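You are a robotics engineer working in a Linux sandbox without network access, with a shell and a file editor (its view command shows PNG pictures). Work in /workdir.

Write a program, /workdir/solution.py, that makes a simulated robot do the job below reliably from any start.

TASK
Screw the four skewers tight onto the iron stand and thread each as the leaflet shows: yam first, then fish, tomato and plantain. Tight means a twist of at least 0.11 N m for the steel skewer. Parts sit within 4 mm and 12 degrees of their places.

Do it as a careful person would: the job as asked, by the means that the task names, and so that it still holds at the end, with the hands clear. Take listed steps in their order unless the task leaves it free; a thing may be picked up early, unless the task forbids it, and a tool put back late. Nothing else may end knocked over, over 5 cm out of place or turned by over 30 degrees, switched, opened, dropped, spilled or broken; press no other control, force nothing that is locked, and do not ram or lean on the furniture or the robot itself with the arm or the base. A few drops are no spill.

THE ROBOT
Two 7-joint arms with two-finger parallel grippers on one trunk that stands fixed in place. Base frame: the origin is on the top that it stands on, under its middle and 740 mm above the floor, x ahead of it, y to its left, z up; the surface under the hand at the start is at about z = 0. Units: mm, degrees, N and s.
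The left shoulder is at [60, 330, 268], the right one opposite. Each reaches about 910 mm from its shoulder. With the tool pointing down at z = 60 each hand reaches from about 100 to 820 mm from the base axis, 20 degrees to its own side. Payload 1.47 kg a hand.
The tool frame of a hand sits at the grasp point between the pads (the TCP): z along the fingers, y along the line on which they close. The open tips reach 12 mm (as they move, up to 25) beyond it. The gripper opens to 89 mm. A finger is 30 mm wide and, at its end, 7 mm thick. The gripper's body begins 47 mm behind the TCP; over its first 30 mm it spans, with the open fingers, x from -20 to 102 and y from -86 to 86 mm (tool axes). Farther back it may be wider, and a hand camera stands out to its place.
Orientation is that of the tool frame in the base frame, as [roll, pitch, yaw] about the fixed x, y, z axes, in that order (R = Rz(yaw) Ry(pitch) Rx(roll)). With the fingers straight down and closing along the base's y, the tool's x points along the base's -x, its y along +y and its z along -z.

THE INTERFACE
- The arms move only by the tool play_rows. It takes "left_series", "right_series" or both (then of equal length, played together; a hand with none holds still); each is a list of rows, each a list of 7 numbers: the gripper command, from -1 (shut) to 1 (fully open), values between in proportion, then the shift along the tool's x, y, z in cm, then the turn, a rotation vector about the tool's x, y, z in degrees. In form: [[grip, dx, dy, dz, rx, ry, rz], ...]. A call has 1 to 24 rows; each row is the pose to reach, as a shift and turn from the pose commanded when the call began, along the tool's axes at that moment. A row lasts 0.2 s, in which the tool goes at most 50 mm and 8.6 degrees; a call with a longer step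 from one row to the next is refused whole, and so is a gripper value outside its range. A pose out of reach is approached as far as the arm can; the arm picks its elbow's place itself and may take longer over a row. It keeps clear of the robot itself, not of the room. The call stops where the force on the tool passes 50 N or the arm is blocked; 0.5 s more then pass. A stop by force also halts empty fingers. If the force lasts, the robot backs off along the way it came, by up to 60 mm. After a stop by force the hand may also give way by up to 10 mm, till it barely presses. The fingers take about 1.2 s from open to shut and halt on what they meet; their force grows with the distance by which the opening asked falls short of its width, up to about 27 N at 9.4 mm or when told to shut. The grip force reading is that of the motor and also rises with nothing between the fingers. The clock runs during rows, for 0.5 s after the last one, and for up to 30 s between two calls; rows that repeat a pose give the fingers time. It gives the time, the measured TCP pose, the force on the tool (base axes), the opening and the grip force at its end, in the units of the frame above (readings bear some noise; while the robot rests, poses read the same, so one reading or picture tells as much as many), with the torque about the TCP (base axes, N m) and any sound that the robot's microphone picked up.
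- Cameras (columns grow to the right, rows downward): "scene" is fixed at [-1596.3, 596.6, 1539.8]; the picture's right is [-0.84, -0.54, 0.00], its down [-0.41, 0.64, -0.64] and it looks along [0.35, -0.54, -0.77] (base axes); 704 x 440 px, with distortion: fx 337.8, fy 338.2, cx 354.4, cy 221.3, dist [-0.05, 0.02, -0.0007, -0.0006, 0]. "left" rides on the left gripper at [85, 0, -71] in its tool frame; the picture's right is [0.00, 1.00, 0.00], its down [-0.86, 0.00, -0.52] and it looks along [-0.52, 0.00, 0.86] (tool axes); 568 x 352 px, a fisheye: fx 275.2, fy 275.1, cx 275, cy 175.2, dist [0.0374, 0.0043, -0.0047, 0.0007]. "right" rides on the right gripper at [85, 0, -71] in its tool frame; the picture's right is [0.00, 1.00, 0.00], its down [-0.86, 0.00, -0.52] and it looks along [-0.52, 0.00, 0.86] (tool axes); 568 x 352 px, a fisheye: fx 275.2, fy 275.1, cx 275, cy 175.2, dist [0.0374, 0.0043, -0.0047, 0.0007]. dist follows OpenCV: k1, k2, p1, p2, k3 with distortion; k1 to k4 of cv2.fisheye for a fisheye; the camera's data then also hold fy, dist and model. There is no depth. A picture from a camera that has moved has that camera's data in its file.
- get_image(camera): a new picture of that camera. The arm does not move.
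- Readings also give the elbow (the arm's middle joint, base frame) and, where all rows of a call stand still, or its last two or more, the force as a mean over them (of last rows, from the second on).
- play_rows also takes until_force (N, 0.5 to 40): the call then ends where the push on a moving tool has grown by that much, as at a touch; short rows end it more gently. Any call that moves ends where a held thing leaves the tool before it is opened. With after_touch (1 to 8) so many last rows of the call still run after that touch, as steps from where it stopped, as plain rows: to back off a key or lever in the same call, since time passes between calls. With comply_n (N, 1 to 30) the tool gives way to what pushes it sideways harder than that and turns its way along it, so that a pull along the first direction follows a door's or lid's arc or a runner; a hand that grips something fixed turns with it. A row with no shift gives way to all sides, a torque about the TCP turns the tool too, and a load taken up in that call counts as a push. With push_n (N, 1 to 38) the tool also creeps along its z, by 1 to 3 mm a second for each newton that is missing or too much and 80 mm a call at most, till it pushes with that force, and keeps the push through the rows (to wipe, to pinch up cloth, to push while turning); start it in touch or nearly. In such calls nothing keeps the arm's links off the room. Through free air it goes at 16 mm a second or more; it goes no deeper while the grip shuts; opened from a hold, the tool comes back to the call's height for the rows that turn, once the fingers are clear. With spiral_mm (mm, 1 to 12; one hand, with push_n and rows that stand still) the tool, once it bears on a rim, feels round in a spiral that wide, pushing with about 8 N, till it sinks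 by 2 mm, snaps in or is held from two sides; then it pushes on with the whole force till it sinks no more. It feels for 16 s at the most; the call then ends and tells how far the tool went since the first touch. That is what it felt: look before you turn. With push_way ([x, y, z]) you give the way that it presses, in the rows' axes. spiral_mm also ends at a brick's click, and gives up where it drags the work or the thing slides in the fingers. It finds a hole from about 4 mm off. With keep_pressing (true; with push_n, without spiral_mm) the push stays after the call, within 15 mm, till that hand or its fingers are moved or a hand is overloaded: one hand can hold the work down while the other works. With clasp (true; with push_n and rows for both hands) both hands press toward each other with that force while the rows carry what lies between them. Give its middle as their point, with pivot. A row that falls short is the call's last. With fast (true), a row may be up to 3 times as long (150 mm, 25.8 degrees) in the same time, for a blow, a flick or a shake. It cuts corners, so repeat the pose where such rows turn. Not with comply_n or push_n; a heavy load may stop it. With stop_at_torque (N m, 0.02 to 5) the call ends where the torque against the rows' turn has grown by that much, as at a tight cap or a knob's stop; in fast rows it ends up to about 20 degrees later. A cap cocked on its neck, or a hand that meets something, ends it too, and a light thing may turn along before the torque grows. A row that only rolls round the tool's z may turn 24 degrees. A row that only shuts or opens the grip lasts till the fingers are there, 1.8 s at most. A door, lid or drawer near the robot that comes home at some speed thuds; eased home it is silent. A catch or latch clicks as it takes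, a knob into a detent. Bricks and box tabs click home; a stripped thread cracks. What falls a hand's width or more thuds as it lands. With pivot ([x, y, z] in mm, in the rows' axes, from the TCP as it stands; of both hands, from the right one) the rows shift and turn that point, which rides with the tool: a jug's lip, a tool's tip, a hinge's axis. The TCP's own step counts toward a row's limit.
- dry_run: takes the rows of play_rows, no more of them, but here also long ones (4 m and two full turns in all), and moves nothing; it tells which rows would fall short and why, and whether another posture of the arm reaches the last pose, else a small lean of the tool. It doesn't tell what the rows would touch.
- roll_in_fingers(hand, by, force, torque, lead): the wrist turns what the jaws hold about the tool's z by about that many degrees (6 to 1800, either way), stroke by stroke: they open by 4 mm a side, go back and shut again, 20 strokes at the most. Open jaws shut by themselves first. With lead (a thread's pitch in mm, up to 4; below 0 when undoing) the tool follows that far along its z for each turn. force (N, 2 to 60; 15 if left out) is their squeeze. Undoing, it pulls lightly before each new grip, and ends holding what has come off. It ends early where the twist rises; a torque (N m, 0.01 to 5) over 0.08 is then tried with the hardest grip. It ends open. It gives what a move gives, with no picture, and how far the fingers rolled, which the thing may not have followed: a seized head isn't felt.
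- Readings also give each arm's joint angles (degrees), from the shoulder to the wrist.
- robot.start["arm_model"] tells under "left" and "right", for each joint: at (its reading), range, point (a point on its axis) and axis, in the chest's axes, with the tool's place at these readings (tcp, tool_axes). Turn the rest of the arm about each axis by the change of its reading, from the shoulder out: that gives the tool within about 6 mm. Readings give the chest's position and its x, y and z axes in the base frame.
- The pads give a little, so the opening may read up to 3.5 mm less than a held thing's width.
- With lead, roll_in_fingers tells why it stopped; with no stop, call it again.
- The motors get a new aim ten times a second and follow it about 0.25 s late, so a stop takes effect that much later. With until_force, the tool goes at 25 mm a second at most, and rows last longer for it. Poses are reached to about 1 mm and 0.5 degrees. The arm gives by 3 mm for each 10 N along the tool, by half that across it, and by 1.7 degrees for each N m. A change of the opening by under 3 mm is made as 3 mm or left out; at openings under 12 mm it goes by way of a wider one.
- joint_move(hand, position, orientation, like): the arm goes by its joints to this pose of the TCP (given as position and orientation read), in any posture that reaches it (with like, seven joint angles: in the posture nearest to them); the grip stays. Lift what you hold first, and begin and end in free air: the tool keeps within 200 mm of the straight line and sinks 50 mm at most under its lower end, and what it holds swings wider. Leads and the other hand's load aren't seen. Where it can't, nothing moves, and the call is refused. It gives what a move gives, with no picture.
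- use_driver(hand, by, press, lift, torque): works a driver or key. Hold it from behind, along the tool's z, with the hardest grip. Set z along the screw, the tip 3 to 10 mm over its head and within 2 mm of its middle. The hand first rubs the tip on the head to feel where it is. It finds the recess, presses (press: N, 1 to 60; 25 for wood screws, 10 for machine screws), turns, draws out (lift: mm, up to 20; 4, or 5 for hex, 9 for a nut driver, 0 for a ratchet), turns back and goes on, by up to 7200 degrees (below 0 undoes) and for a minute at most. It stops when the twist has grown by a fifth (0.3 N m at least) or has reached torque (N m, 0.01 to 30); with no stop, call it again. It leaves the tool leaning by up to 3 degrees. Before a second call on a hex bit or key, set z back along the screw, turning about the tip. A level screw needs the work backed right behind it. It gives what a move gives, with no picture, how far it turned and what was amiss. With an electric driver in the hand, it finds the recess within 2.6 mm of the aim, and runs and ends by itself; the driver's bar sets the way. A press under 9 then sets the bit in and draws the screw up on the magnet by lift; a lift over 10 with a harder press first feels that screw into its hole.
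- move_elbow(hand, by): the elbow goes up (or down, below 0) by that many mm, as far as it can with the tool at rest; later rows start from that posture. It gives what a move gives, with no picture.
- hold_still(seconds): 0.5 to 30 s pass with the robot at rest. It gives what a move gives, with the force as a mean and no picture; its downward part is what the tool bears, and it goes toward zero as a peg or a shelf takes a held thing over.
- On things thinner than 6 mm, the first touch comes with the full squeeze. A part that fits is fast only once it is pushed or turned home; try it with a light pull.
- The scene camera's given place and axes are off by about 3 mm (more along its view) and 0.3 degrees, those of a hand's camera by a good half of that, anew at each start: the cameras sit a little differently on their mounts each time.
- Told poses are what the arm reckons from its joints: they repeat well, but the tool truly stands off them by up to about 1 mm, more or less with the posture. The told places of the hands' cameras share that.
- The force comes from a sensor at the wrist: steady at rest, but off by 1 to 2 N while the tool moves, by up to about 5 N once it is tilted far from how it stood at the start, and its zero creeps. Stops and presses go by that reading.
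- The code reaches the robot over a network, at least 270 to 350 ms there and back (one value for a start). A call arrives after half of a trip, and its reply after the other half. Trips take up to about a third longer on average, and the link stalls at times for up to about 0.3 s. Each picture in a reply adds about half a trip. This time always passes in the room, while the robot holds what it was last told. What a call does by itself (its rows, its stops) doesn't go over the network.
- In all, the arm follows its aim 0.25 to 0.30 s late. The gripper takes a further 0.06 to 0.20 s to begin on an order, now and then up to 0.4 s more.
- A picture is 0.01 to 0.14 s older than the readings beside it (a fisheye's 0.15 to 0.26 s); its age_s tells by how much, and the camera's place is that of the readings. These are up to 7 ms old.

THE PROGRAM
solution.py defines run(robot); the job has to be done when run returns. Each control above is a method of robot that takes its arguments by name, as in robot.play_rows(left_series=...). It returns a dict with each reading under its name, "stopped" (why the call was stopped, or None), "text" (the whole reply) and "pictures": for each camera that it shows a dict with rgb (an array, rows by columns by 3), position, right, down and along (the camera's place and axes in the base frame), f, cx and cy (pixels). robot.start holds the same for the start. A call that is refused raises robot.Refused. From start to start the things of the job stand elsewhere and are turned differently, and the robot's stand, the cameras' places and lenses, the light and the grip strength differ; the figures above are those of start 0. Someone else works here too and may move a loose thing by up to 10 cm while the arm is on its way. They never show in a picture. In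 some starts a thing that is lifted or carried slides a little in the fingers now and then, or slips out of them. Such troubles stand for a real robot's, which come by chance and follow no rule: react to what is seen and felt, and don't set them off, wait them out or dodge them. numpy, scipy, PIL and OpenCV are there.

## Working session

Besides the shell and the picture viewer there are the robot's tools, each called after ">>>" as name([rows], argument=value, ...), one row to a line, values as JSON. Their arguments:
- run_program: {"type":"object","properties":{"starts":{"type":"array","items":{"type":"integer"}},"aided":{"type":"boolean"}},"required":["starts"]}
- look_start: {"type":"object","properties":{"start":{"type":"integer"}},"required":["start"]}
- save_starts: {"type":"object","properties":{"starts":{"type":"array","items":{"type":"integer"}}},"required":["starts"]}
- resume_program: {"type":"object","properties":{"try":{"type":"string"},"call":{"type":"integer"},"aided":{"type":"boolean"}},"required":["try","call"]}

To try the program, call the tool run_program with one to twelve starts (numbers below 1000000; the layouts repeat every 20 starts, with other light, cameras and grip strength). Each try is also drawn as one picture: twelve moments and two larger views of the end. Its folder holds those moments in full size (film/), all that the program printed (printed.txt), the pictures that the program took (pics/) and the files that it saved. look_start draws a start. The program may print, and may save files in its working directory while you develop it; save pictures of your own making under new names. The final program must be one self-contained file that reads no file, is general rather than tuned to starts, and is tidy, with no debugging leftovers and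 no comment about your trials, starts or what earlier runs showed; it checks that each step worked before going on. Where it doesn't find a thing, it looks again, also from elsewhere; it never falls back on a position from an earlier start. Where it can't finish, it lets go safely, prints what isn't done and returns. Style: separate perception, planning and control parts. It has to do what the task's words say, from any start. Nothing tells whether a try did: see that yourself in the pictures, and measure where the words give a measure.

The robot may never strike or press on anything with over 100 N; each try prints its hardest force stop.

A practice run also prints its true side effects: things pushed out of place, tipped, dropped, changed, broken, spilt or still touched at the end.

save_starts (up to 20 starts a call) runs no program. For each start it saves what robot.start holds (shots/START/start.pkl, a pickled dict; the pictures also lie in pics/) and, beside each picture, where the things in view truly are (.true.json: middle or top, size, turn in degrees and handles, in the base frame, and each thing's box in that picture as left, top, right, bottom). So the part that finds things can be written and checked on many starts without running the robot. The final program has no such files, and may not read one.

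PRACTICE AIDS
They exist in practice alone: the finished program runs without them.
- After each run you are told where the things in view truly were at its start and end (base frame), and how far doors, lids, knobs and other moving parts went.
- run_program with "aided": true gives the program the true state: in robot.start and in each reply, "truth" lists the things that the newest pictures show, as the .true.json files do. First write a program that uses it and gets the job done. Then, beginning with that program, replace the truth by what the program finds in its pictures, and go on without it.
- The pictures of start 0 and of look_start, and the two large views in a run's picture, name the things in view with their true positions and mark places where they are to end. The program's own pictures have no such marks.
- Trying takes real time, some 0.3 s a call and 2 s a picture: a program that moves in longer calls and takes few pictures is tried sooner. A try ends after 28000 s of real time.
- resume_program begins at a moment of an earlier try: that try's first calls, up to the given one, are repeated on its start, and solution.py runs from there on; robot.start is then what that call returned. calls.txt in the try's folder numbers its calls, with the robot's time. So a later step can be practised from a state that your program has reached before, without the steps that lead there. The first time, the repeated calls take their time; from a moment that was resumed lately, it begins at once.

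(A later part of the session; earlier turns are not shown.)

```bash
cd /workdir; grep  "MOVED\|LOST\|NO \|EXTRA\|SLID\|SHORT\|RELOC\|^hit\|TURN\|none left" runs/015*/log.txt | cut -c15-18,27-200; grep -h tight runs/015*/log.txt | grep "\[[0-9-]" | head -16
```

```text
305/none left plantain
307/RELOCATED fish [ 196. -357.    0.] [ 312. -359.    0.] [([311.0, -360.0, 15.0], -91.0, 0)]
307/SLID tomato [-2.1  0.3  0.4] 1 4.9
307/RELOCATED tomato [ 195. -423.    0.] [ 310. -425.    0.] [([259.0, -434.0, 17.0], -96.0, 0)]
307/none left plantain
309/   EXTRA ['head pan, tilt: [-17.3, 56.6]']
309/   EXTRA ['head pan, tilt: [-17.3, 56.6]']
309/   EXTRA ['head pan, tilt: [-17.3, 56.6]']
309/   EXTRA ['head pan, tilt: [-17.3, 56.6]']
309/   EXTRA ['head pan, tilt: [-17.3, 56.6]']
309/   EXTRA ['head pan, tilt: [-17.3, 56.6]']
309/   EXTRA ['head pan, tilt: [-17.3, 56.6]']
309/   EXTRA ['head pan, tilt: [-17.3, 56.6]']
309/   EXTRA ['head pan, tilt: [-17.3, 56.6]']
309/   EXTRA ['head pan, tilt: [-17.3, 56.6]']
309/   EXTRA ['head pan, tilt: [-17.3, 56.6]']
309/   EXTRA ['head pan, tilt: [-17.3, 56.6]']
309/   EXTRA ['head pan, tilt: [-17.3, 56.6]']
309/   EXTRA ['head pan, tilt: [-17.3, 56.6]']
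309/   EXTRA ['head pan, tilt: [-17.3, 56.6]']
309/   EXTRA ['head pan, tilt: [-17.3, 56.6]']
309/   EXTRA ['head pan, tilt: [-17.3, 56.6]']
309/   EXTRA ['head pan, tilt: [-17.3, 56.6]']
309/   EXTRA ['head pan, tilt: [-17.3, 56.6]']
309/   EXTRA ['head pan, tilt: [-17.3, 56.6]']
309/   EXTRA ['head pan, tilt: [-17.3, 56.6]']
309/   EXTRA ['head pan, tilt: [-17.3, 56.6]']
309/   EXTRA ['head pan, tilt: [-17.3, 56.6]']
309/   EXTRA ['head pan, tilt: [-17.3, 56.6]']
309/   EXTRA ['head pan, tilt: [-17.3, 56.6]']
309/   EXTRA ['head pan, tilt: [-17.3, 56.6]']
309/   EXTRA ['head pan, tilt: [-17.3, 56.6]']
309/   EXTRA ['head pan, tilt: [-17.3, 56.6]']
309/   EXTRA ['head pan, tilt: [-17.3, 56.6]']
309/   EXTRA ['head pan, tilt: [-17.3, 56.6]']
309/   EXTRA ['head pan, tilt: [-17.3, 56.6]']
309/   EXTRA ['head pan, tilt: [-17.3, 56.6]']
309/   EXTRA ['head pan, tilt: [-17.3, 56.6]']
309/   EXTRA ['head pan, tilt: [-17.3, 56.6]']
309/   EXTRA ['head pan, tilt: [-17.3, 56.6]']
309/   EXTRA ['head pan, tilt: [-17.3, 56.6]']
309/   EXTRA ['head pan, tilt: [-17.3, 56.6]']
309/   EXTRA ['head pan, tilt: [-17.3, 56.6]']
309/   EXTRA ['head pan, tilt: [-17.3, 56.6]']
309/   EXTRA ['head pan, tilt: [-17.3, 56.6]']
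309/   EXTRA ['head pan, tilt: [-17.3, 56.6]']
309/   EXTRA ['head pan, tilt: [-17.3, 56.6]']
309/   EXTRA ['head pan, tilt: [-17.3, 56.6]']
309/   EXTRA ['head pan, tilt: [-17.3, 56.6]']
309/   EXTRA ['head pan, tilt: [-17.3, 56.6]']
309/   EXTRA ['head pan, tilt: [-17.3, 56.6]']
309/   EXTRA ['head pan, tilt: [-17.3, 56.6]']
309/   EXTRA ['head pan, tilt: [-17.3, 56.6]']
309/   EXTRA ['head pan, tilt: [-17.3, 56.6]']
309/   EXTRA ['head pan, tilt: [-17.3, 56.6]']
309/   EXTRA ['head pan, tilt: [-17.3, 56.6]']
309/   EXTRA ['head pan, tilt: [-17.3, 56.6]']
309/   EXTRA ['head pan, tilt: [-17.3, 56.6]']
309/   EXTRA ['head pan, tilt: [-17.3, 56.6]']
309/   EXTRA ['head pan, tilt: [-17.3, 56.6]']
309/   EXTRA ['head pan, tilt: [-17.3, 56.6]']
309/   EXTRA ['head pan, tilt: [-17.3, 56.6]']
309/   EXTRA ['head pan, tilt: [-17.3, 56.6]']
309/   EXTRA ['head pan, tilt: [-17.3, 56.6]']
309/   EXTRA ['head pan, tilt: [-17.3, 56.6]']
309/   EXTRA ['head pan, tilt: [-17.3, 56.6]']
309/   EXTRA ['head pan, tilt: [-17.3, 56.6]']
309/   EXTRA ['head pan, tilt: [-17.3, 56.6]']
309/   EXTRA ['head pan, tilt: [-17.3, 56.6]']
309/   EXTRA ['head pan, tilt: [-17.3, 56.6]']
309/   EXTRA ['head pan, tilt: [-17.3, 56.6]']
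309/   EXTRA ['head pan, tilt: [-17.3, 56.6]']
309/   EXTRA ['head pan, tilt: [-17.3, 56.6]']
309/   EXTRA ['head pan, tilt: [-17.3, 56.6]']
309/   EXTRA ['head pan, tilt: [-17.3, 56.6]']
309/   EXTRA ['head pan, tilt: [-17.3, 56.6]']
309/   EXTRA ['head pan, tilt: [-17.3, 56.6]']
309/   EXTRA ['head pan, tilt: [-17.3, 56.6]']
309/   EXTRA ['head pan, tilt: [-17.3, 56.6]']
309/   EXTRA ['head pan, tilt: [-17.3, 56.6]']
309/   EXTRA ['head pan, tilt: [-17.3, 56.6]']
309/   EXTRA ['head pan, tilt: [-17.3, 56.6]']
309/   EXTRA ['head pan, tilt: [-17.3, 56.6]']
309/   EXTRA ['head pan, tilt: [-17.3, 56.6]']
309/   EXTRA ['head pan, tilt: [-17.3, 56.6]']
309/   EXTRA ['head pan, tilt: [-17.3, 56.6]']
309/   EXTRA ['head pan, tilt: [-17.3, 56.6]']
309/   EXTRA ['head pan, tilt: [-17.3, 56.6]']
309/   EXTRA ['head pan, tilt: [-17.3, 56.6]']
309/   EXTRA ['head pan, tilt: [-17.3, 56.6]']
309/   EXTRA ['head pan, tilt: [-17.3, 56.6]']
309/   EXTRA ['head pan, tilt: [-17.3, 56.6]']
309/   EXTRA ['head pan, tilt: [-17.3, 56.6]']
309/   EXTRA ['head pan, tilt: [-17.3, 56.6]']
309/   EXTRA ['head pan, tilt: [-17.3, 56.6]']
309/   EXTRA ['head pan, tilt: [-17.3, 56.6]']
309/   EXTRA ['head pan, tilt: [-17.3, 56.6]']
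309/   EXTRA ['head pan, tilt: [-17.3, 56.6]']
309/   EXTRA ['head pan, tilt: [-17.3, 56.6]']
309/   EXTRA ['head pan, tilt: [-17.3, 56.6]']
309/   EXTRA ['head pan, tilt: [-17.3, 56.6]']
309/   EXTRA ['head pan, tilt: [-17.3, 56.6]']
309/   EXTRA ['head pan, tilt: [-17.3, 56.6]']
309/   EXTRA ['head pan, tilt: [-17.3, 56.6]']
309/   EXTRA ['head pan, tilt: [-17.3, 56.6]']
309/   EXTRA ['head pan, tilt: [-17.3, 56.6]']
309/   EXTRA ['head pan, tilt: [-17.3, 56.6]']
309/   EXTRA ['head pan, tilt: [-17.3, 56.6]']
309/   EXTRA ['head pan, tilt: [-17.3, 56.6]']
309/   EXTRA ['head pan, tilt: [-17.3, 56.6]']
309/   EXTRA ['head pan, tilt: [-17.3, 56.6]']
309/   EXTRA ['head pan, tilt: [-17.3, 56.6]']
309/   EXTRA ['head pan, tilt: [-17.3, 56.6]']
309/   EXTRA ['head pan, tilt: [-17.3, 56.6]']
309/   EXTRA ['head pan, tilt: [-17.3, 56.6]']
309/   EXTRA ['head pan, tilt: [-17.3, 56.6]']
309/   EXTRA ['head pan, tilt: [-17.3, 56.6]']
309/   EXTRA ['head pan, tilt: [-17.3, 56.6]']
309/   EXTRA ['head pan, tilt: [-17.3, 56.6]']
309/   EXTRA ['head pan, tilt: [-17.3, 56.6]']
309/   EXTRA ['head pan, tilt: [-17.3, 56.6]']
309/   EXTRA ['head pan, tilt: [-17.3, 56.6]']
309/   EXTRA ['head pan, tilt: [-17.3, 56.6]']
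309/   EXTRA ['head pan, tilt: [-17.3, 56.6]']
309/   EXTRA ['head pan, tilt: [-17.3, 56.6]']
309/   EXTRA ['head pan, tilt: [-17.3, 56.6]']
309/   EXTRA ['head pan, tilt: [-17.3, 56.6]']
309/   EXTRA ['head pan, tilt: [-17.3, 56.6]']
309/   EXTRA ['head pan, tilt: [-17.3, 56.6]']
309/   EXTRA ['head pan, tilt: [-17.3, 56.6]']
309/   EXTRA ['head pan, tilt: [-17.3, 56.6]']
309/   EXTRA ['head pan, tilt: [-17.3, 56.6]']
309/   EXTRA ['head pan, tilt: [-17.3, 56.6]']
309/   EXTRA ['head pan, tilt: [-17.3, 56.6]']
309/   EXTRA ['head pan, tilt: [-17.3, 56.6]']
309/   EXTRA ['head pan, tilt: [-17.3, 56.6]']
309/   EXTRA ['head pan, tilt: [-17.3, 56.6]']
309/   EXTRA ['head pan, tilt: [-17.3, 56.6]']
309/   EXTRA ['head pan, tilt: [-17.3, 56.6]']
309/   EXTRA ['head pan, tilt: [-17.3, 56.6]']
309/   EXTRA ['head pan, tilt: [-17.3, 56.6]']
309/   EXTRA ['head pan, tilt: [-17.3, 56.6]']
309/   EXTRA ['head pan, tilt: [-17.3, 56.6]']
309/   EXTRA ['head pan, tilt: [-17.3, 56.6]']
309/   EXTRA ['head pan, tilt: [-17.3, 56.6]']
309/   EXTRA ['head pan, tilt: [-17.3, 56.6]']
309/   EXTRA ['head pan, tilt: [-17.3, 56.6]']
309/   EXTRA ['head pan, tilt: [-17.3, 56.6]']
309/   EXTRA ['head pan, tilt: [-17.3, 56.6]']
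309/   EXTRA ['head pan, tilt: [-17.3, 56.6]']
309/   EXTRA ['head pan, tilt: [-17.3, 56.6]']
309/   EXTRA ['head pan, tilt: [-17.3, 56.6]']
309/   EXTRA ['head pan, tilt: [-17.3, 56.6]']
309/   EXTRA ['head pan, tilt: [-17.3, 56.6]']
309/   EXTRA ['head pan, tilt: [-17.3, 56.6]']
309/   EXTRA ['head pan, tilt: [-17.3, 56.6]']
309/   EXTRA ['head pan, tilt: [-17.3, 56.6]']
309/   EXTRA ['head pan, tilt: [-17.3, 56.6]']
309/   EXTRA ['head pan, tilt: [-17.3, 56.6]']
309/   EXTRA ['head pan, tilt: [-17.3, 56.6]']
309/   EXTRA ['head pan, tilt: [-17.3, 56.6]']
309/   EXTRA ['head pan, tilt: [-17.3, 56.6]']
309/   EXTRA ['head pan, tilt: [-17.3, 56.6]']
309/   EXTRA ['head pan, tilt: [-17.3, 56.6]']
309/   EXTRA ['head pan, tilt: [-17.3, 56.6]']
309/   EXTRA ['head pan, tilt: [-17.3, 56.6]']
309/   EXTRA ['head pan, tilt: [-17.3, 56.6]']
309/   EXTRA ['head pan, tilt: [-17.3, 56.6]']
309/   EXTRA ['head pan, tilt: [-17.3, 56.6]']
309/   EXTRA ['head pan, tilt: [-17.3, 56.6]']
309/   EXTRA ['head pan, tilt: [-17.3, 56.6]']
309/   EXTRA ['head pan, tilt: [-17.3, 56.6]']
309/   EXTRA ['head pan, tilt: [-17.3, 56.6]']
309/   EXTRA ['head pan, tilt: [-17.3, 56.6]']
309/   EXTRA ['head pan, tilt: [-17.3, 56.6]']
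309/SHORT 30.5 0.0 left t 530.4 cmd [208. 195.  31.] meas [208.2 195.6  61.5] [180.0, 0.0, -90.0] F [ 0.2 -0.2  0.1] M [ 0.03  0.03 -0.01] gap 44.4 0.0 q [-125.4, 42.5, 159.2, 18
309/   EXTRA ['head pan, tilt: [-17.3, 56.6]']
309/   EXTRA ['head pan, tilt: [-17.3, 56.6]']
309/   EXTRA ['head pan, tilt: [-17.3, 56.6]']
309/   EXTRA ['head pan, tilt: [-17.3, 56.6]']
309/   EXTRA ['head pan, tilt: [-17.3, 56.6]']
309/   EXTRA ['head pan, tilt: [-17.3, 56.6]']
309/   EXTRA ['head pan, tilt: [-17.3, 56.6]']
309/   EXTRA ['head pan, tilt: [-17.3, 56.6]']
309/SLID yam [ 76.3  -0.3 101.5] 0 0.1
309/LOST yam [([208.0, 253.0, 15.0], -90.0, 0), ([208.0, 195.0, 15.0], -90.0, 0), ([291.0, -125.0, 43.0], -83.0, 0), ([214.0, -135.0, 43.0], -83.0, 0)]
309/   EXTRA ['head pan, tilt: [-17.3, 56.6]']
309/   EXTRA ['head pan, tilt: [-17.3, 56.6]']
309/   EXTRA ['head pan, tilt: [-17.3, 56.6]']
309/   EXTRA ['head pan, tilt: [-17.3, 56.6]']
309/SHORT 30.1 0.2 left t 556.6 cmd [208. 195.  31.] meas [207.9 194.6  61.1] [179.9, 0.1, -89.8] F [0.2 0.  0. ] M [ 0.02  0.03 -0.01] gap 44.4 0.0 q [-125.1, 42.0, 159.2, 181.0
309/   EXTRA ['head pan, tilt: [-17.3, 56.6]']
309/   EXTRA ['head pan, tilt: [-17.3, 56.6]']
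309/   EXTRA ['head pan, tilt: [-17.3, 56.6]']
309/   EXTRA ['head pan, tilt: [-17.3, 56.6]']
309/   EXTRA ['head pan, tilt: [-17.3, 56.6]']
309/   EXTRA ['head pan, tilt: [-17.3, 56.6]']
309/   EXTRA ['head pan, tilt: [-17.3, 56.6]']
309/   EXTRA ['head pan, tilt: [-17.3, 56.6]']
309/SLID yam [ 77.9  -0.3 102.2] 0 0.1
309/LOST yam [([208.0, 253.0, 15.0], -90.0, 0), ([208.0, 195.0, 15.0], -90.0, 0), ([291.0, -125.0, 43.0], -83.0, 0), ([214.0, -135.0, 43.0], -83.0, 0)]
309/   EXTRA ['head pan, tilt: [-17.3, 56.6]']
309/   EXTRA ['head pan, tilt: [-17.3, 56.6]']
309/   EXTRA ['head pan, tilt: [-17.3, 56.6]']
309/   EXTRA ['head pan, tilt: [-17.3, 56.6]']
309/SHORT 33.2 0.4 left t 582.1 cmd [208. 195.  31.] meas [208.4 195.1  64.2] [-179.7, 0.0, -90.2] F [ 0.2 -0.1  0.1] M [ 0.03  0.03 -0.02] gap 44.4 0.0 q [-124.5, 43.6, 158.2, 1
309/   EXTRA ['head pan, tilt: [-17.3, 56.6]']
309/   EXTRA ['head pan, tilt: [-17.3, 56.6]']
309/   EXTRA ['head pan, tilt: [-17.3, 56.6]']
309/   EXTRA ['head pan, tilt: [-17.3, 56.6]']
309/   EXTRA ['head pan, tilt: [-17.3, 56.6]']
309/   EXTRA ['head pan, tilt: [-17.3, 56.6]']
309/   EXTRA ['head pan, tilt: [-17.3, 56.6]']
309/   EXTRA ['head pan, tilt: [-17.3, 56.6]']
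309/SLID yam [77.9 -0.5 99.6] 0 0.0
309/LOST yam [([208.0, 253.0, 15.0], -90.0, 0), ([208.0, 195.0, 15.0], -90.0, 0), ([291.0, -125.0, 43.0], -83.0, 0), ([214.0, -135.0, 43.0], -83.0, 0)]
309/   EXTRA ['head pan, tilt: [-17.3, 56.6]']
309/   EXTRA ['head pan, tilt: [-17.3, 56.6]']
309/   EXTRA ['head pan, tilt: [-17.3, 56.6]']
309/   EXTRA ['head pan, tilt: [-17.3, 56.6]']
309/SHORT 30.0 0.2 left t 607.5 cmd [208. 195.  31.] meas [208.  194.8  61. ] [179.8, -0.1, -90.1] F [ 0.4 -0.1  0.1] M [ 0.03  0.06 -0.01] gap 44.4 0.1 q [-125.2, 42.1, 159.0, 1
309/   EXTRA ['head pan, tilt: [-17.3, 56.6]']
309/   EXTRA ['head pan, tilt: [-17.3, 56.6]']
309/   EXTRA ['head pan, tilt: [-17.3, 56.6]']
309/   EXTRA ['head pan, tilt: [-17.3, 56.6]']
309/   EXTRA ['head pan, tilt: [-17.3, 56.6]']
309/   EXTRA ['head pan, tilt: [-17.3, 56.6]']
309/   EXTRA ['head pan, tilt: [-17.3, 56.6]']
309/   EXTRA ['head pan, tilt: [-17.3, 56.6]']
309/SLID yam [ 77.8   1.6 103.3] 0 0.1
309/LOST yam [([208.0, 253.0, 15.0], -90.0, 0), ([208.0, 195.0, 15.0], -90.0, 0), ([291.0, -125.0, 43.0], -83.0, 0), ([214.0, -135.0, 43.0], -83.0, 0)]
309/   EXTRA ['head pan, tilt: [-17.3, 56.6]']
309/   EXTRA ['head pan, tilt: [-17.3, 56.6]']
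309/   EXTRA ['head pan, tilt: [-17.3, 56.6]']
309/   EXTRA ['head pan, tilt: [-17.3, 56.6]']
309/SHORT 38.3 0.1 left t 632.7 cmd [208. 195.  31.] meas [208.3 195.1  69.3] [-179.9, 0.0, -89.9] F [0.5 0.  0.1] M [ 0.01  0.07 -0.02] gap 44.4 0.1 q [-123.8, 45.2, 157.6, 180.
309/   EXTRA ['head pan, tilt: [-17.3, 56.6]']
309/   EXTRA ['head pan, tilt: [-17.3, 56.6]']
309/   EXTRA ['head pan, tilt: [-17.3, 56.6]']
309/   EXTRA ['head pan, tilt: [-17.3, 56.6]']
309/   EXTRA ['head pan, tilt: [-17.3, 56.6]']
309/   EXTRA ['head pan, tilt: [-17.3, 56.6]']
309/   EXTRA ['head pan, tilt: [-17.3, 56.6]']
309/   EXTRA ['head pan, tilt: [-17.3, 56.6]']
309/SLID yam [78.7 -0.8 92.9] 0 0.1
309/LOST yam [([208.0, 253.0, 15.0], -90.0, 0), ([208.0, 195.0, 15.0], -90.0, 0), ([291.0, -125.0, 43.0], -83.0, 0), ([214.0, -135.0, 43.0], -83.0, 0)]
309/   EXTRA ['head pan, tilt: [-17.3, 56.6]']
309/   EXTRA ['head pan, tilt: [-17.3, 56.6]']
309/   EXTRA ['head pan, tilt: [-17.3, 56.6]']
309/   EXTRA ['head pan, tilt: [-17.3, 56.6]']
309/SHORT 38.2 0.2 left t 659.0 cmd [208. 195.  31.] meas [207.  195.2  69.2] [179.8, 0.1, -90.0] F [ 0.4  0.1 -0.2] M [-0.01  0.05 -0.01] gap 44.4 0.0 q [-123.4, 45.3, 157.2, 18
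309/   EXTRA ['head pan, tilt: [-17.3, 56.6]']
309/   EXTRA ['head pan, tilt: [-17.3, 56.6]']
309/   EXTRA ['head pan, tilt: [-17.3, 56.6]']
309/   EXTRA ['head pan, tilt: [-17.3, 56.6]']
309/   EXTRA ['head pan, tilt: [-17.3, 56.6]']
309/   EXTRA ['head pan, tilt: [-17.3, 56.6]']
309/   EXTRA ['head pan, tilt: [-17.3, 56.6]']
309/   EXTRA ['head pan, tilt: [-17.3, 56.6]']
309/SLID yam [77.1  1.  94.9] 0 0.2
309/LOST yam [([208.0, 253.0, 15.0], -90.0, 0), ([208.0, 195.0, 15.0], -90.0, 0), ([291.0, -125.0, 43.0], -83.0, 0), ([214.0, -135.0, 43.0], -83.0, 0)]
309/   EXTRA ['head pan, tilt: [-17.3, 56.6]']
309/   EXTRA ['head pan, tilt: [-17.3, 56.6]']
309/   EXTRA ['head pan, tilt: [-17.3, 56.6]']
309/   EXTRA ['head pan, tilt: [-17.3, 56.6]']
309/SHORT 33.6 0.2 left t 684.5 cmd [208. 195.  31.] meas [208.2 195.6  64.6] [-179.8, 0.0, -90.0] F [0.5 0.  0. ] M [ 0.    0.07 -0.01] gap 44.4 0.1 q [-124.5, 43.9, 158.0, 181.
309/   EXTRA ['head pan, tilt: [-17.3, 56.6]']
309/   EXTRA ['head pan, tilt: [-17.3, 56.6]']
309/   EXTRA ['head pan, tilt: [-17.3, 56.6]']
309/   EXTRA ['head pan, tilt: [-17.3, 56.6]']
309/   EXTRA ['head pan, tilt: [-17.3, 56.6]']
309/   EXTRA ['head pan, tilt: [-17.3, 56.6]']
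309/   EXTRA ['head pan, tilt: [-17.3, 56.6]']
309/   EXTRA ['head pan, tilt: [-17.3, 56.6]']
309/SLID yam [76.8  0.3 99.4] 0 0.1
309/LOST yam [([208.0, 253.0, 15.0], -90.0, 0), ([208.0, 195.0, 15.0], -90.0, 0), ([291.0, -125.0, 43.0], -83.0, 0), ([214.0, -135.0, 43.0], -83.0, 0)]
309/   EXTRA ['head pan, tilt: [-17.3, 56.6]']
309/   EXTRA ['head pan, tilt: [-17.3, 56.6]']
309/   EXTRA ['head pan, tilt: [-17.3, 56.6]']
309/   EXTRA ['head pan, tilt: [-17.3, 56.6]']
309/   EXTRA ['head pan, tilt: [-17.3, 56.6]']
309/   EXTRA ['head pan, tilt: [-17.3, 56.6]']
309/   EXTRA ['head pan, tilt: [-17.3, 56.6]']
309/   EXTRA ['head pan, tilt: [-17.3, 56.6]']
309/   EXTRA ['head pan, tilt: [-17.3, 56.6]']
309/   EXTRA ['head pan, tilt: [-17.3, 56.6]']
309/   EXTRA ['head pan, tilt: [-17.3, 56.6]']
309/   EXTRA ['head pan, tilt: [-17.3, 56.6]']
309/   EXTRA ['head pan, tilt: [-17.3, 56.6]']
309/   EXTRA ['head pan, tilt: [-17.3, 56.6]']
309/   EXTRA ['head pan, tilt: [-17.3, 56.6]']
309/   EXTRA ['head pan, tilt: [-17.3, 56.6]']
309/   EXTRA ['head pan, tilt: [-17.3, 56.6]']
309/   EXTRA ['head pan, tilt: [-17.3, 56.6]']
309/   EXTRA ['head pan, tilt: [-17.3, 56.6]']
309/   EXTRA ['head pan, tilt: [-17.3, 56.6]']
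309/   EXTRA ['head pan, tilt: [-17.3, 56.6]']
309/   EXTRA ['head pan, tilt: [-17.3, 56.6]']
309/   EXTRA ['head pan, tilt: [-17.3, 56.6]']
309/   EXTRA ['head pan, tilt: [-17.3, 56.6]']
309/   EXTRA ['head pan, tilt: [-17.3, 56.6]']
309/   EXTRA ['head pan, tilt: [-17.3, 56.6]']
309/   EXTRA ['head pan, tilt: [-17.3, 56.6]']
309/   EXTRA ['head pan, tilt: [-17.3, 56.6]']
309/   EXTRA ['head pan, tilt: [-17.3, 56.6]']
309/   EXTRA ['head pan, tilt: [-17.3, 56.6]']
309/   EXTRA ['head pan, tilt: [-17.3, 56.6]']
309/   EXTRA ['head pan, tilt: [-17.3, 56.6]']
309/   EXTRA ['head pan, tilt: [-17.3, 56.6]']
309/   EXTRA ['head pan, tilt: [-17.3, 56.6]']
309/   EXTRA ['head pan, tilt: [-17.3, 56.6]']
309/   EXTRA ['head pan, tilt: [-17.3, 56.6]']
309/   EXTRA ['head pan, tilt: [-17.3, 56.6]']
309/   EXTRA ['head pan, tilt: [-17.3, 56.6]']
309/   EXTRA ['head pan, tilt: [-17.3, 56.6]']
309/   EXTRA ['head pan, tilt: [-17.3, 56.6]']
309/   EXTRA ['head pan, tilt: [-17.3, 56.6]']
309/   EXTRA ['head pan, tilt: [-17.3, 56.6]']
309/   EXTRA ['head pan, tilt: [-17.3, 56.6]']
309/   EXTRA ['head pan, tilt: [-17.3, 56.6]']
309/   EXTRA ['head pan, tilt: [-17.3, 56.6]']
309/   EXTRA ['head pan, tilt: [-17.3, 56.6]']
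309/   EXTRA ['head pan, tilt: [-17.3, 56.6]']
309/   EXTRA ['head pan, tilt: [-17.3, 56.6]']
309/   EXTRA ['head pan, tilt: [-17.3, 56.6]']
309/RELOCATED fish [ 198. -262.    0.] [ 314. -262.    0.] [([314.0, -263.0, 15.0], -90.0, 0)]
309/   EXTRA ['head pan, tilt: [-17.3, 56.6]']
309/   EXTRA ['head pan, tilt: [-17.3, 56.6]']
309/   EXTRA ['head pan, tilt: [-17.3, 56.6]']
309/   EXTRA ['head pan, tilt: [-17.3, 56.6]']
309/   EXTRA ['head pan, tilt: [-17.3, 56.6]']
309/   EXTRA ['head pan, tilt: [-17.3, 56.6]']
309/   EXTRA ['head pan, tilt: [-17.3, 56.6]']
309/   EXTRA ['head pan, tilt: [-17.3, 56.6]']
309/   EXTRA ['head pan, tilt: [-17.3, 56.6]']
309/   EXTRA ['head pan, tilt: [-17.3, 56.6]']
309/   EXTRA ['head pan, tilt: [-17.3, 56.6]']
309/   EXTRA ['head pan, tilt: [-17.3, 56.6]']
309/   EXTRA ['head pan, tilt: [-17.3, 56.6]']
309/   EXTRA ['head pan, tilt: [-17.3, 56.6]']
309/   EXTRA ['head pan, tilt: [-17.3, 56.6]']
309/   EXTRA ['head pan, tilt: [-17.3, 56.6]']
309/   EXTRA ['head pan, tilt: [-17.3, 56.6]']
309/   EXTRA ['head pan, tilt: [-17.3, 56.6]']
309/   EXTRA ['head pan, tilt: [-17.3, 56.6]']
309/   EXTRA ['head pan, tilt: [-17.3, 56.6]']
309/   EXTRA ['head pan, tilt: [-17.3, 56.6]']
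309/   EXTRA ['head pan, tilt: [-17.3, 56.6]']
309/   EXTRA ['head pan, tilt: [-17.3, 56.6]']
309/   EXTRA ['head pan, tilt: [-17.3, 56.6]']
309/   EXTRA ['head pan, tilt: [-17.3, 56.6]']
309/   EXTRA ['head pan, tilt: [-17.3, 56.6]']
309/   EXTRA ['head pan, tilt: [-17.3, 56.6]']
309/   EXTRA ['head pan, tilt: [-17.3, 56.6]']
309/   EXTRA ['head pan, tilt: [-17.3, 56.6]']
309/   EXTRA ['head pan, tilt: [-17.3, 56.6]']
309/   EXTRA ['head pan, tilt: [-17.3, 56.6]']
309/   EXTRA ['head pan, tilt: [-17.3, 56.6]']
309/   EXTRA ['head pan, tilt: [-17.3, 56.6]']
309/   EXTRA ['head pan, tilt: [-17.3, 56.6]']
309/   EXTRA ['head pan, tilt: [-17.3, 56.6]']
309/   EXTRA ['head pan, tilt: [-17.3, 56.6]']
309/   EXTRA ['head pan, tilt: [-17.3, 56.6]']
309/   EXTRA ['head pan, tilt: [-17.3, 56.6]']
309/   EXTRA ['head pan, tilt: [-17.3, 56.6]']
309/   EXTRA ['head pan, tilt: [-17.3, 56.6]']
309/   EXTRA ['head pan, tilt: [-17.3, 56.6]']
309/   EXTRA ['head pan, tilt: [-17.3, 56.6]']
309/   EXTRA ['head pan, tilt: [-17.3, 56.6]']
309/   EXTRA ['head pan, tilt: [-17.3, 56.6]']
309/   EXTRA ['head pan, tilt: [-17.3, 56.6]']
309/   EXTRA ['head pan, tilt: [-17.3, 56.6]']
309/   EXTRA ['head pan, tilt: [-17.3, 56.6]']
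309/   EXTRA ['head pan, tilt: [-17.3, 56.6]']
309/   EXTRA ['head pan, tilt: [-17.3, 56.6]']
309/   EXTRA ['head pan, tilt: [-17.3, 56.6]']
309/   EXTRA ['head pan, tilt: [-17.3, 56.6]']
309/   EXTRA ['head pan, tilt: [-17.3, 56.6]']
309/   EXTRA ['head pan, tilt: [-17.3, 56.6]']
309/   EXTRA ['head pan, tilt: [-17.3, 56.6]']
309/   EXTRA ['head pan, tilt: [-17.3, 56.6]']
309/   EXTRA ['head pan, tilt: [-17.3, 56.6]']
309/   EXTRA ['head pan, tilt: [-17.3, 56.6]']
309/   EXTRA ['head pan, tilt: [-17.3, 56.6]']
309/   EXTRA ['head pan, tilt: [-17.3, 56.6]']
309/RELOCATED tomato [ 198. -328.    0.] [ 314. -328.    0.] [([314.0, -329.0, 17.0], -90.0, 0)]
309/   EXTRA ['head pan, tilt: [-17.3, 56.6]']
309/   EXTRA ['head pan, tilt: [-17.3, 56.6]']
309/   EXTRA ['head pan, tilt: [-17.3, 56.6]']
309/   EXTRA ['head pan, tilt: [-17.3, 56.6]']
309/   EXTRA ['head pan, tilt: [-17.3, 56.6]']
309/   EXTRA ['head pan, tilt: [-17.3, 56.6]']
309/   EXTRA ['head pan, tilt: [-17.3, 56.6]']
309/   EXTRA ['head pan, tilt: [-17.3, 56.6]']
309/   EXTRA ['head pan, tilt: [-17.3, 56.6]']
309/   EXTRA ['head pan, tilt: [-17.3, 56.6]']
309/   EXTRA ['head pan, tilt: [-17.3, 56.6]']
309/   EXTRA ['head pan, tilt: [-17.3, 56.6]']
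309/   EXTRA ['head pan, tilt: [-17.3, 56.6]']
309/   EXTRA ['head pan, tilt: [-17.3, 56.6]']
309/   EXTRA ['head pan, tilt: [-17.3, 56.6]']
309/   EXTRA ['head pan, tilt: [-17.3, 56.6]']
309/   EXTRA ['head pan, tilt: [-17.3, 56.6]']
309/   EXTRA ['head pan, tilt: [-17.3, 56.6]']
309/   EXTRA ['head pan, tilt: [-17.3, 56.6]']
309/   EXTRA ['head pan, tilt: [-17.3, 56.6]']
309/   EXTRA ['head pan, tilt: [-17.3, 56.6]']
309/   EXTRA ['head pan, tilt: [-17.3, 56.6]']
309/   EXTRA ['head pan, tilt: [-17.3, 56.6]']
309/   EXTRA ['head pan, tilt: [-17.3, 56.6]']
309/   EXTRA ['head pan, tilt: [-17.3, 56.6]']
309/   EXTRA ['head pan, tilt: [-17.3, 56.6]']
309/   EXTRA ['head pan, tilt: [-17.3, 56.6]']
309/   EXTRA ['head pan, tilt: [-17.3, 56.6]']
309/   EXTRA ['head pan, tilt: [-17.3, 56.6]']
309/   EXTRA ['head pan, tilt: [-17.3, 56.6]']
309/   EXTRA ['head pan, tilt: [-17.3, 56.6]']
309/   EXTRA ['head pan, tilt: [-17.3, 56.6]']
309/   EXTRA ['head pan, tilt: [-17.3, 56.6]']
309/   EXTRA ['head pan, tilt: [-17.3, 56.6]']
309/   EXTRA ['head pan, tilt: [-17.3, 56.6]']
309/   EXTRA ['head pan, tilt: [-17.3, 56.6]']
309/   EXTRA ['head pan, tilt: [-17.3, 56.6]']
309/   EXTRA ['head pan, tilt: [-17.3, 56.6]']
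309/SHORT 54.0 0.2 left t 1020.5 cmd [272. 253.  31.] meas [271.5 253.   85. ] [-180.0, -0.1, -89.8] F [ 0.4 -0.5  0. ] M [0.07 0.08 0.  ] gap 46.4 0.2 q [-95.6, 93.7, 108.3, 168
309/   EXTRA ['head pan, tilt: [-17.3, 56.6]']
309/   EXTRA ['head pan, tilt: [-17.3, 56.6]']
309/   EXTRA ['head pan, tilt: [-17.3, 56.6]']
309/   EXTRA ['head pan, tilt: [-17.3, 56.6]']
309/   EXTRA ['head pan, tilt: [-17.3, 56.6]']
309/   EXTRA ['head pan, tilt: [-17.3, 56.6]']
309/   EXTRA ['head pan, tilt: [-17.3, 56.6]']
309/   EXTRA ['head pan, tilt: [-17.3, 56.6]']
309/SLID plantain [79.   0.5 10.8] 0 0.0
309/LOST plantain [([272.0, 253.0, 14.0], -90.0, 0), ([292.0, -127.0, 110.0], -83.0, 0), ([214.0, -136.0, 110.0], -83.0, 0)]
309/   EXTRA ['head pan, tilt: [-17.3, 56.6]']
309/   EXTRA ['head pan, tilt: [-17.3, 56.6]']
309/   EXTRA ['head pan, tilt: [-17.3, 56.6]']
309/   EXTRA ['head pan, tilt: [-17.3, 56.6]']
309/SHORT 52.1 0.4 left t 1045.2 cmd [272. 253.  31.] meas [272.3 252.8  83.1] [179.8, 0.0, -90.3] F [ 0.5 -0.3  0. ] M [ 0.05  0.07 -0.01] gap 46.4 0.0 q [-95.0, 94.8, 107.5, 16
309/   EXTRA ['head pan, tilt: [-17.3, 56.6]']
309/   EXTRA ['head pan, tilt: [-17.3, 56.6]']
309/   EXTRA ['head pan, tilt: [-17.3, 56.6]']
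309/   EXTRA ['head pan, tilt: [-17.3, 56.6]']
309/   EXTRA ['head pan, tilt: [-17.3, 56.6]']
309/   EXTRA ['head pan, tilt: [-17.3, 56.6]']
309/   EXTRA ['head pan, tilt: [-17.3, 56.6]']
309/   EXTRA ['head pan, tilt: [-17.3, 56.6]']
309/SLID plantain [78.7  1.  12.9] 0 0.1
309/LOST plantain [([272.0, 253.0, 14.0], -90.0, 0), ([292.0, -127.0, 110.0], -83.0, 0), ([214.0, -136.0, 110.0], -83.0, 0)]
309/   EXTRA ['head pan, tilt: [-17.3, 56.6]']
309/   EXTRA ['head pan, tilt: [-17.3, 56.6]']
309/   EXTRA ['head pan, tilt: [-17.3, 56.6]']
309/   EXTRA ['head pan, tilt: [-17.3, 56.6]']
309/SHORT 53.8 0.2 left t 1069.5 cmd [272. 253.  31.] meas [271.8 253.   84.8] [-179.9, -0.1, -89.8] F [ 0.6 -0.5  0. ] M [ 0.07  0.09 -0.01] gap 46.4 0.0 q [-94.7, 96.3, 107.8, 
309/   EXTRA ['head pan, tilt: [-17.3, 56.6]']
309/   EXTRA ['head pan, tilt: [-17.3, 56.6]']
309/   EXTRA ['head pan, tilt: [-17.3, 56.6]']
309/   EXTRA ['head pan, tilt: [-17.3, 56.6]']
309/   EXTRA ['head pan, tilt: [-17.3, 56.6]']
309/   EXTRA ['head pan, tilt: [-17.3, 56.6]']
309/   EXTRA ['head pan, tilt: [-17.3, 56.6]']
309/   EXTRA ['head pan, tilt: [-17.3, 56.6]']
309/SLID plantain [79.8 -0.   9.9] 0 0.1
309/LOST plantain [([272.0, 253.0, 14.0], -90.0, 0), ([292.0, -127.0, 110.0], -83.0, 0), ([214.0, -136.0, 110.0], -83.0, 0)]
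309/   EXTRA ['head pan, tilt: [-17.3, 56.6]']
309/   EXTRA ['head pan, tilt: [-17.3, 56.6]']
309/   EXTRA ['head pan, tilt: [-17.3, 56.6]']
309/   EXTRA ['head pan, tilt: [-17.3, 56.6]']
309/SHORT 53.6 0.1 left t 1093.8 cmd [272. 253.  31.] meas [272.  252.3  84.6] [-180.0, 0.1, -90.1] F [ 0.5 -0.4  0.1] M [ 0.06  0.07 -0.01] gap 46.4 0.0 q [-95.2, 93.4, 108.2, 1
309/   EXTRA ['head pan, tilt: [-17.3, 56.6]']
309/   EXTRA ['head pan, tilt: [-17.3, 56.6]']
309/   EXTRA ['head pan, tilt: [-17.3, 56.6]']
309/   EXTRA ['head pan, tilt: [-17.3, 56.6]']
309/   EXTRA ['head pan, tilt: [-17.3, 56.6]']
309/   EXTRA ['head pan, tilt: [-17.3, 56.6]']
309/   EXTRA ['head pan, tilt: [-17.3, 56.6]']
309/   EXTRA ['head pan, tilt: [-17.3, 56.6]']
309/SLID plantain [77.8  0.2 11. ] 0 0.0
309/LOST plantain [([272.0, 253.0, 14.0], -90.0, 0), ([292.0, -127.0, 110.0], -83.0, 0), ([214.0, -136.0, 110.0], -83.0, 0)]
309/   EXTRA ['head pan, tilt: [-17.3, 56.6]']
309/   EXTRA ['head pan, tilt: [-17.3, 56.6]']
309/   EXTRA ['head pan, tilt: [-17.3, 56.6]']
309/   EXTRA ['head pan, tilt: [-17.3, 56.6]']
309/SHORT 53.7 0.1 left t 1118.2 cmd [272. 253.  31.] meas [272.3 253.9  84.7] [180.0, -0.1, -90.1] F [ 0.5 -0.3  0.1] M [ 0.05  0.07 -0.02] gap 46.4 0.0 q [-95.2, 95.2, 107.9, 1
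309/   EXTRA ['head pan, tilt: [-17.3, 56.6]']
309/   EXTRA ['head pan, tilt: [-17.3, 56.6]']
309/   EXTRA ['head pan, tilt: [-17.3, 56.6]']
309/   EXTRA ['head pan, tilt: [-17.3, 56.6]']
309/   EXTRA ['head pan, tilt: [-17.3, 56.6]']
309/   EXTRA ['head pan, tilt: [-17.3, 56.6]']
309/   EXTRA ['head pan, tilt: [-17.3, 56.6]']
309/   EXTRA ['head pan, tilt: [-17.3, 56.6]']
309/SLID plantain [77.7  1.  10.1] 0 0.1
309/LOST plantain [([272.0, 253.0, 14.0], -90.0, 0), ([292.0, -127.0, 110.0], -83.0, 0), ([214.0, -136.0, 110.0], -83.0, 0)]
309/   EXTRA ['head pan, tilt: [-17.3, 56.6]']
309/   EXTRA ['head pan, tilt: [-17.3, 56.6]']
309/   EXTRA ['head pan, tilt: [-17.3, 56.6]']
309/   EXTRA ['head pan, tilt: [-17.3, 56.6]']
309/SHORT 52.3 0.2 left t 1142.9 cmd [272. 253.  31.] meas [271.8 252.   83.3] [-179.9, -0.1, -89.9] F [ 0.4 -0.5  0. ] M [ 0.08  0.06 -0.01] gap 46.4 0.0 q [-94.8, 95.7, 107.5, 
309/   EXTRA ['head pan, tilt: [-17.3, 56.6]']
309/   EXTRA ['head pan, tilt: [-17.3, 56.6]']
309/   EXTRA ['head pan, tilt: [-17.3, 56.6]']
309/   EXTRA ['head pan, tilt: [-17.3, 56.6]']
309/   EXTRA ['head pan, tilt: [-17.3, 56.6]']
309/   EXTRA ['head pan, tilt: [-17.3, 56.6]']
309/   EXTRA ['head pan, tilt: [-17.3, 56.6]']
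309/   EXTRA ['head pan, tilt: [-17.3, 56.6]']
309/SLID plantain [81.1  1.2 10.6] 0 0.0
309/LOST plantain [([272.0, 253.0, 14.0], -90.0, 0), ([292.0, -127.0, 110.0], -83.0, 0), ([214.0, -136.0, 110.0], -83.0, 0)]
309/   EXTRA ['head pan, tilt: [-17.3, 56.6]']
309/   EXTRA ['head pan, tilt: [-17.3, 56.6]']
309/   EXTRA ['head pan, tilt: [-17.3, 56.6]']
309/   EXTRA ['head pan, tilt: [-17.3, 56.6]']
309/SHORT 54.2 0.1 left t 1167.3 cmd [272. 253.  31.] meas [271.5 254.1  85.2] [180.0, 0.1, -90.0] F [ 0.5 -0.4 -0.1] M [ 0.06  0.08 -0.02] gap 46.4 0.0 q [-96.5, 91.3, 108.8, 16
309/   EXTRA ['head pan, tilt: [-17.3, 56.6]']
309/   EXTRA ['head pan, tilt: [-17.3, 56.6]']
309/   EXTRA ['head pan, tilt: [-17.3, 56.6]']
309/   EXTRA ['head pan, tilt: [-17.3, 56.6]']
309/   EXTRA ['head pan, tilt: [-17.3, 56.6]']
309/   EXTRA ['head pan, tilt: [-17.3, 56.6]']
309/   EXTRA ['head pan, tilt: [-17.3, 56.6]']
309/   EXTRA ['head pan, tilt: [-17.3, 56.6]']
309/SLID plantain [77.4  1.3 10.8] 0 0.0
309/LOST plantain [([272.0, 253.0, 14.0], -90.0, 0), ([292.0, -127.0, 110.0], -83.0, 0), ([214.0, -136.0, 110.0], -83.0, 0)]
309/   EXTRA ['head pan, tilt: [-17.3, 56.6]']
309/   EXTRA ['head pan, tilt: [-17.3, 56.6]']
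313/none left plantain
314/   EXTRA ['heard: thud']
314/   EXTRA ['heard: thud']
314/none left yam
314/MOVED plantain [325. -24.   0.] [313.0, 150.0, 14.0]
314/MOVED plantain [325. -24.   0.] [326.0, -149.0, 110.0]
314/MOVED plantain [ 326. -149.    0.] [323.0, -177.0, 110.0]
314/MOVED plantain [ 323. -177.    0.] [319.0, -205.0, 110.0]
314/hit left t 951.4 cmd [ 321.5 -176.    83.2] meas [ 321.5 -176.    83.2] [-179.5, -0.6, -90.1] F [-2.4  5.9  2.6] M [-0.37 -0.06 -0.1 ] gap 47.3 0.1 q [30.8, 34.0, 36.9, 103.0
314/SLID plantain [ 47.   -0.2 107.1] 0 0.1
314/LOST plantain [([318.0, -206.0, 110.0], 5.0, 0), ([412.0, -264.0, 110.0], -81.0, 0), ([335.0, -281.0, 110.0], -74.0, 0)]
314/SHORT 4.2 0.7 left t 968.4 cmd [265. 100. 240.] meas [266.7  97.6 243. ] [179.5, -0.3, -179.7] F [0.8 0.1 0.1] M [0.   0.13 0.  ] gap 36.4 0.1 q [17.7, -35.7, 25.7, 142.9, 15
314/none left plantain
315/MOVED yam [258.  37.   0.] [284.0, -12.0, 15.0]
315/none left plantain
316/MOVED yam [258.  37.   0.] [269.0, -11.0, 15.0]
316/none left plantain
  tight shut:0.02[30] 20:0.04[17] open:-0.02[17] shut:0.06[17] 4:0.21[15] 8:0.22[14] 12:0.16[14] open:0.04[14]
  tight shut:-0.01[32] 20:0.10[19] open:-0.02[19] shut:-0.03[19] 4:0.14[16] 8:0.16[14] 12:0.02[14] open:-0.03[14]
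  tight shut:-0.02[31] 20:0.07[17] open:0.00[17] shut:-0.06[17] 4:0.14[15] 8:0.13[14] 12:0.05[14] open:-0.05[14]
  tight shut:-0.04[15] 20:0.14[6] open:0.03[6] shut:0.04[6] 4:0.15[3] 8:0.21[-1] 12:0.20[-4] open:0.00[-3]
```

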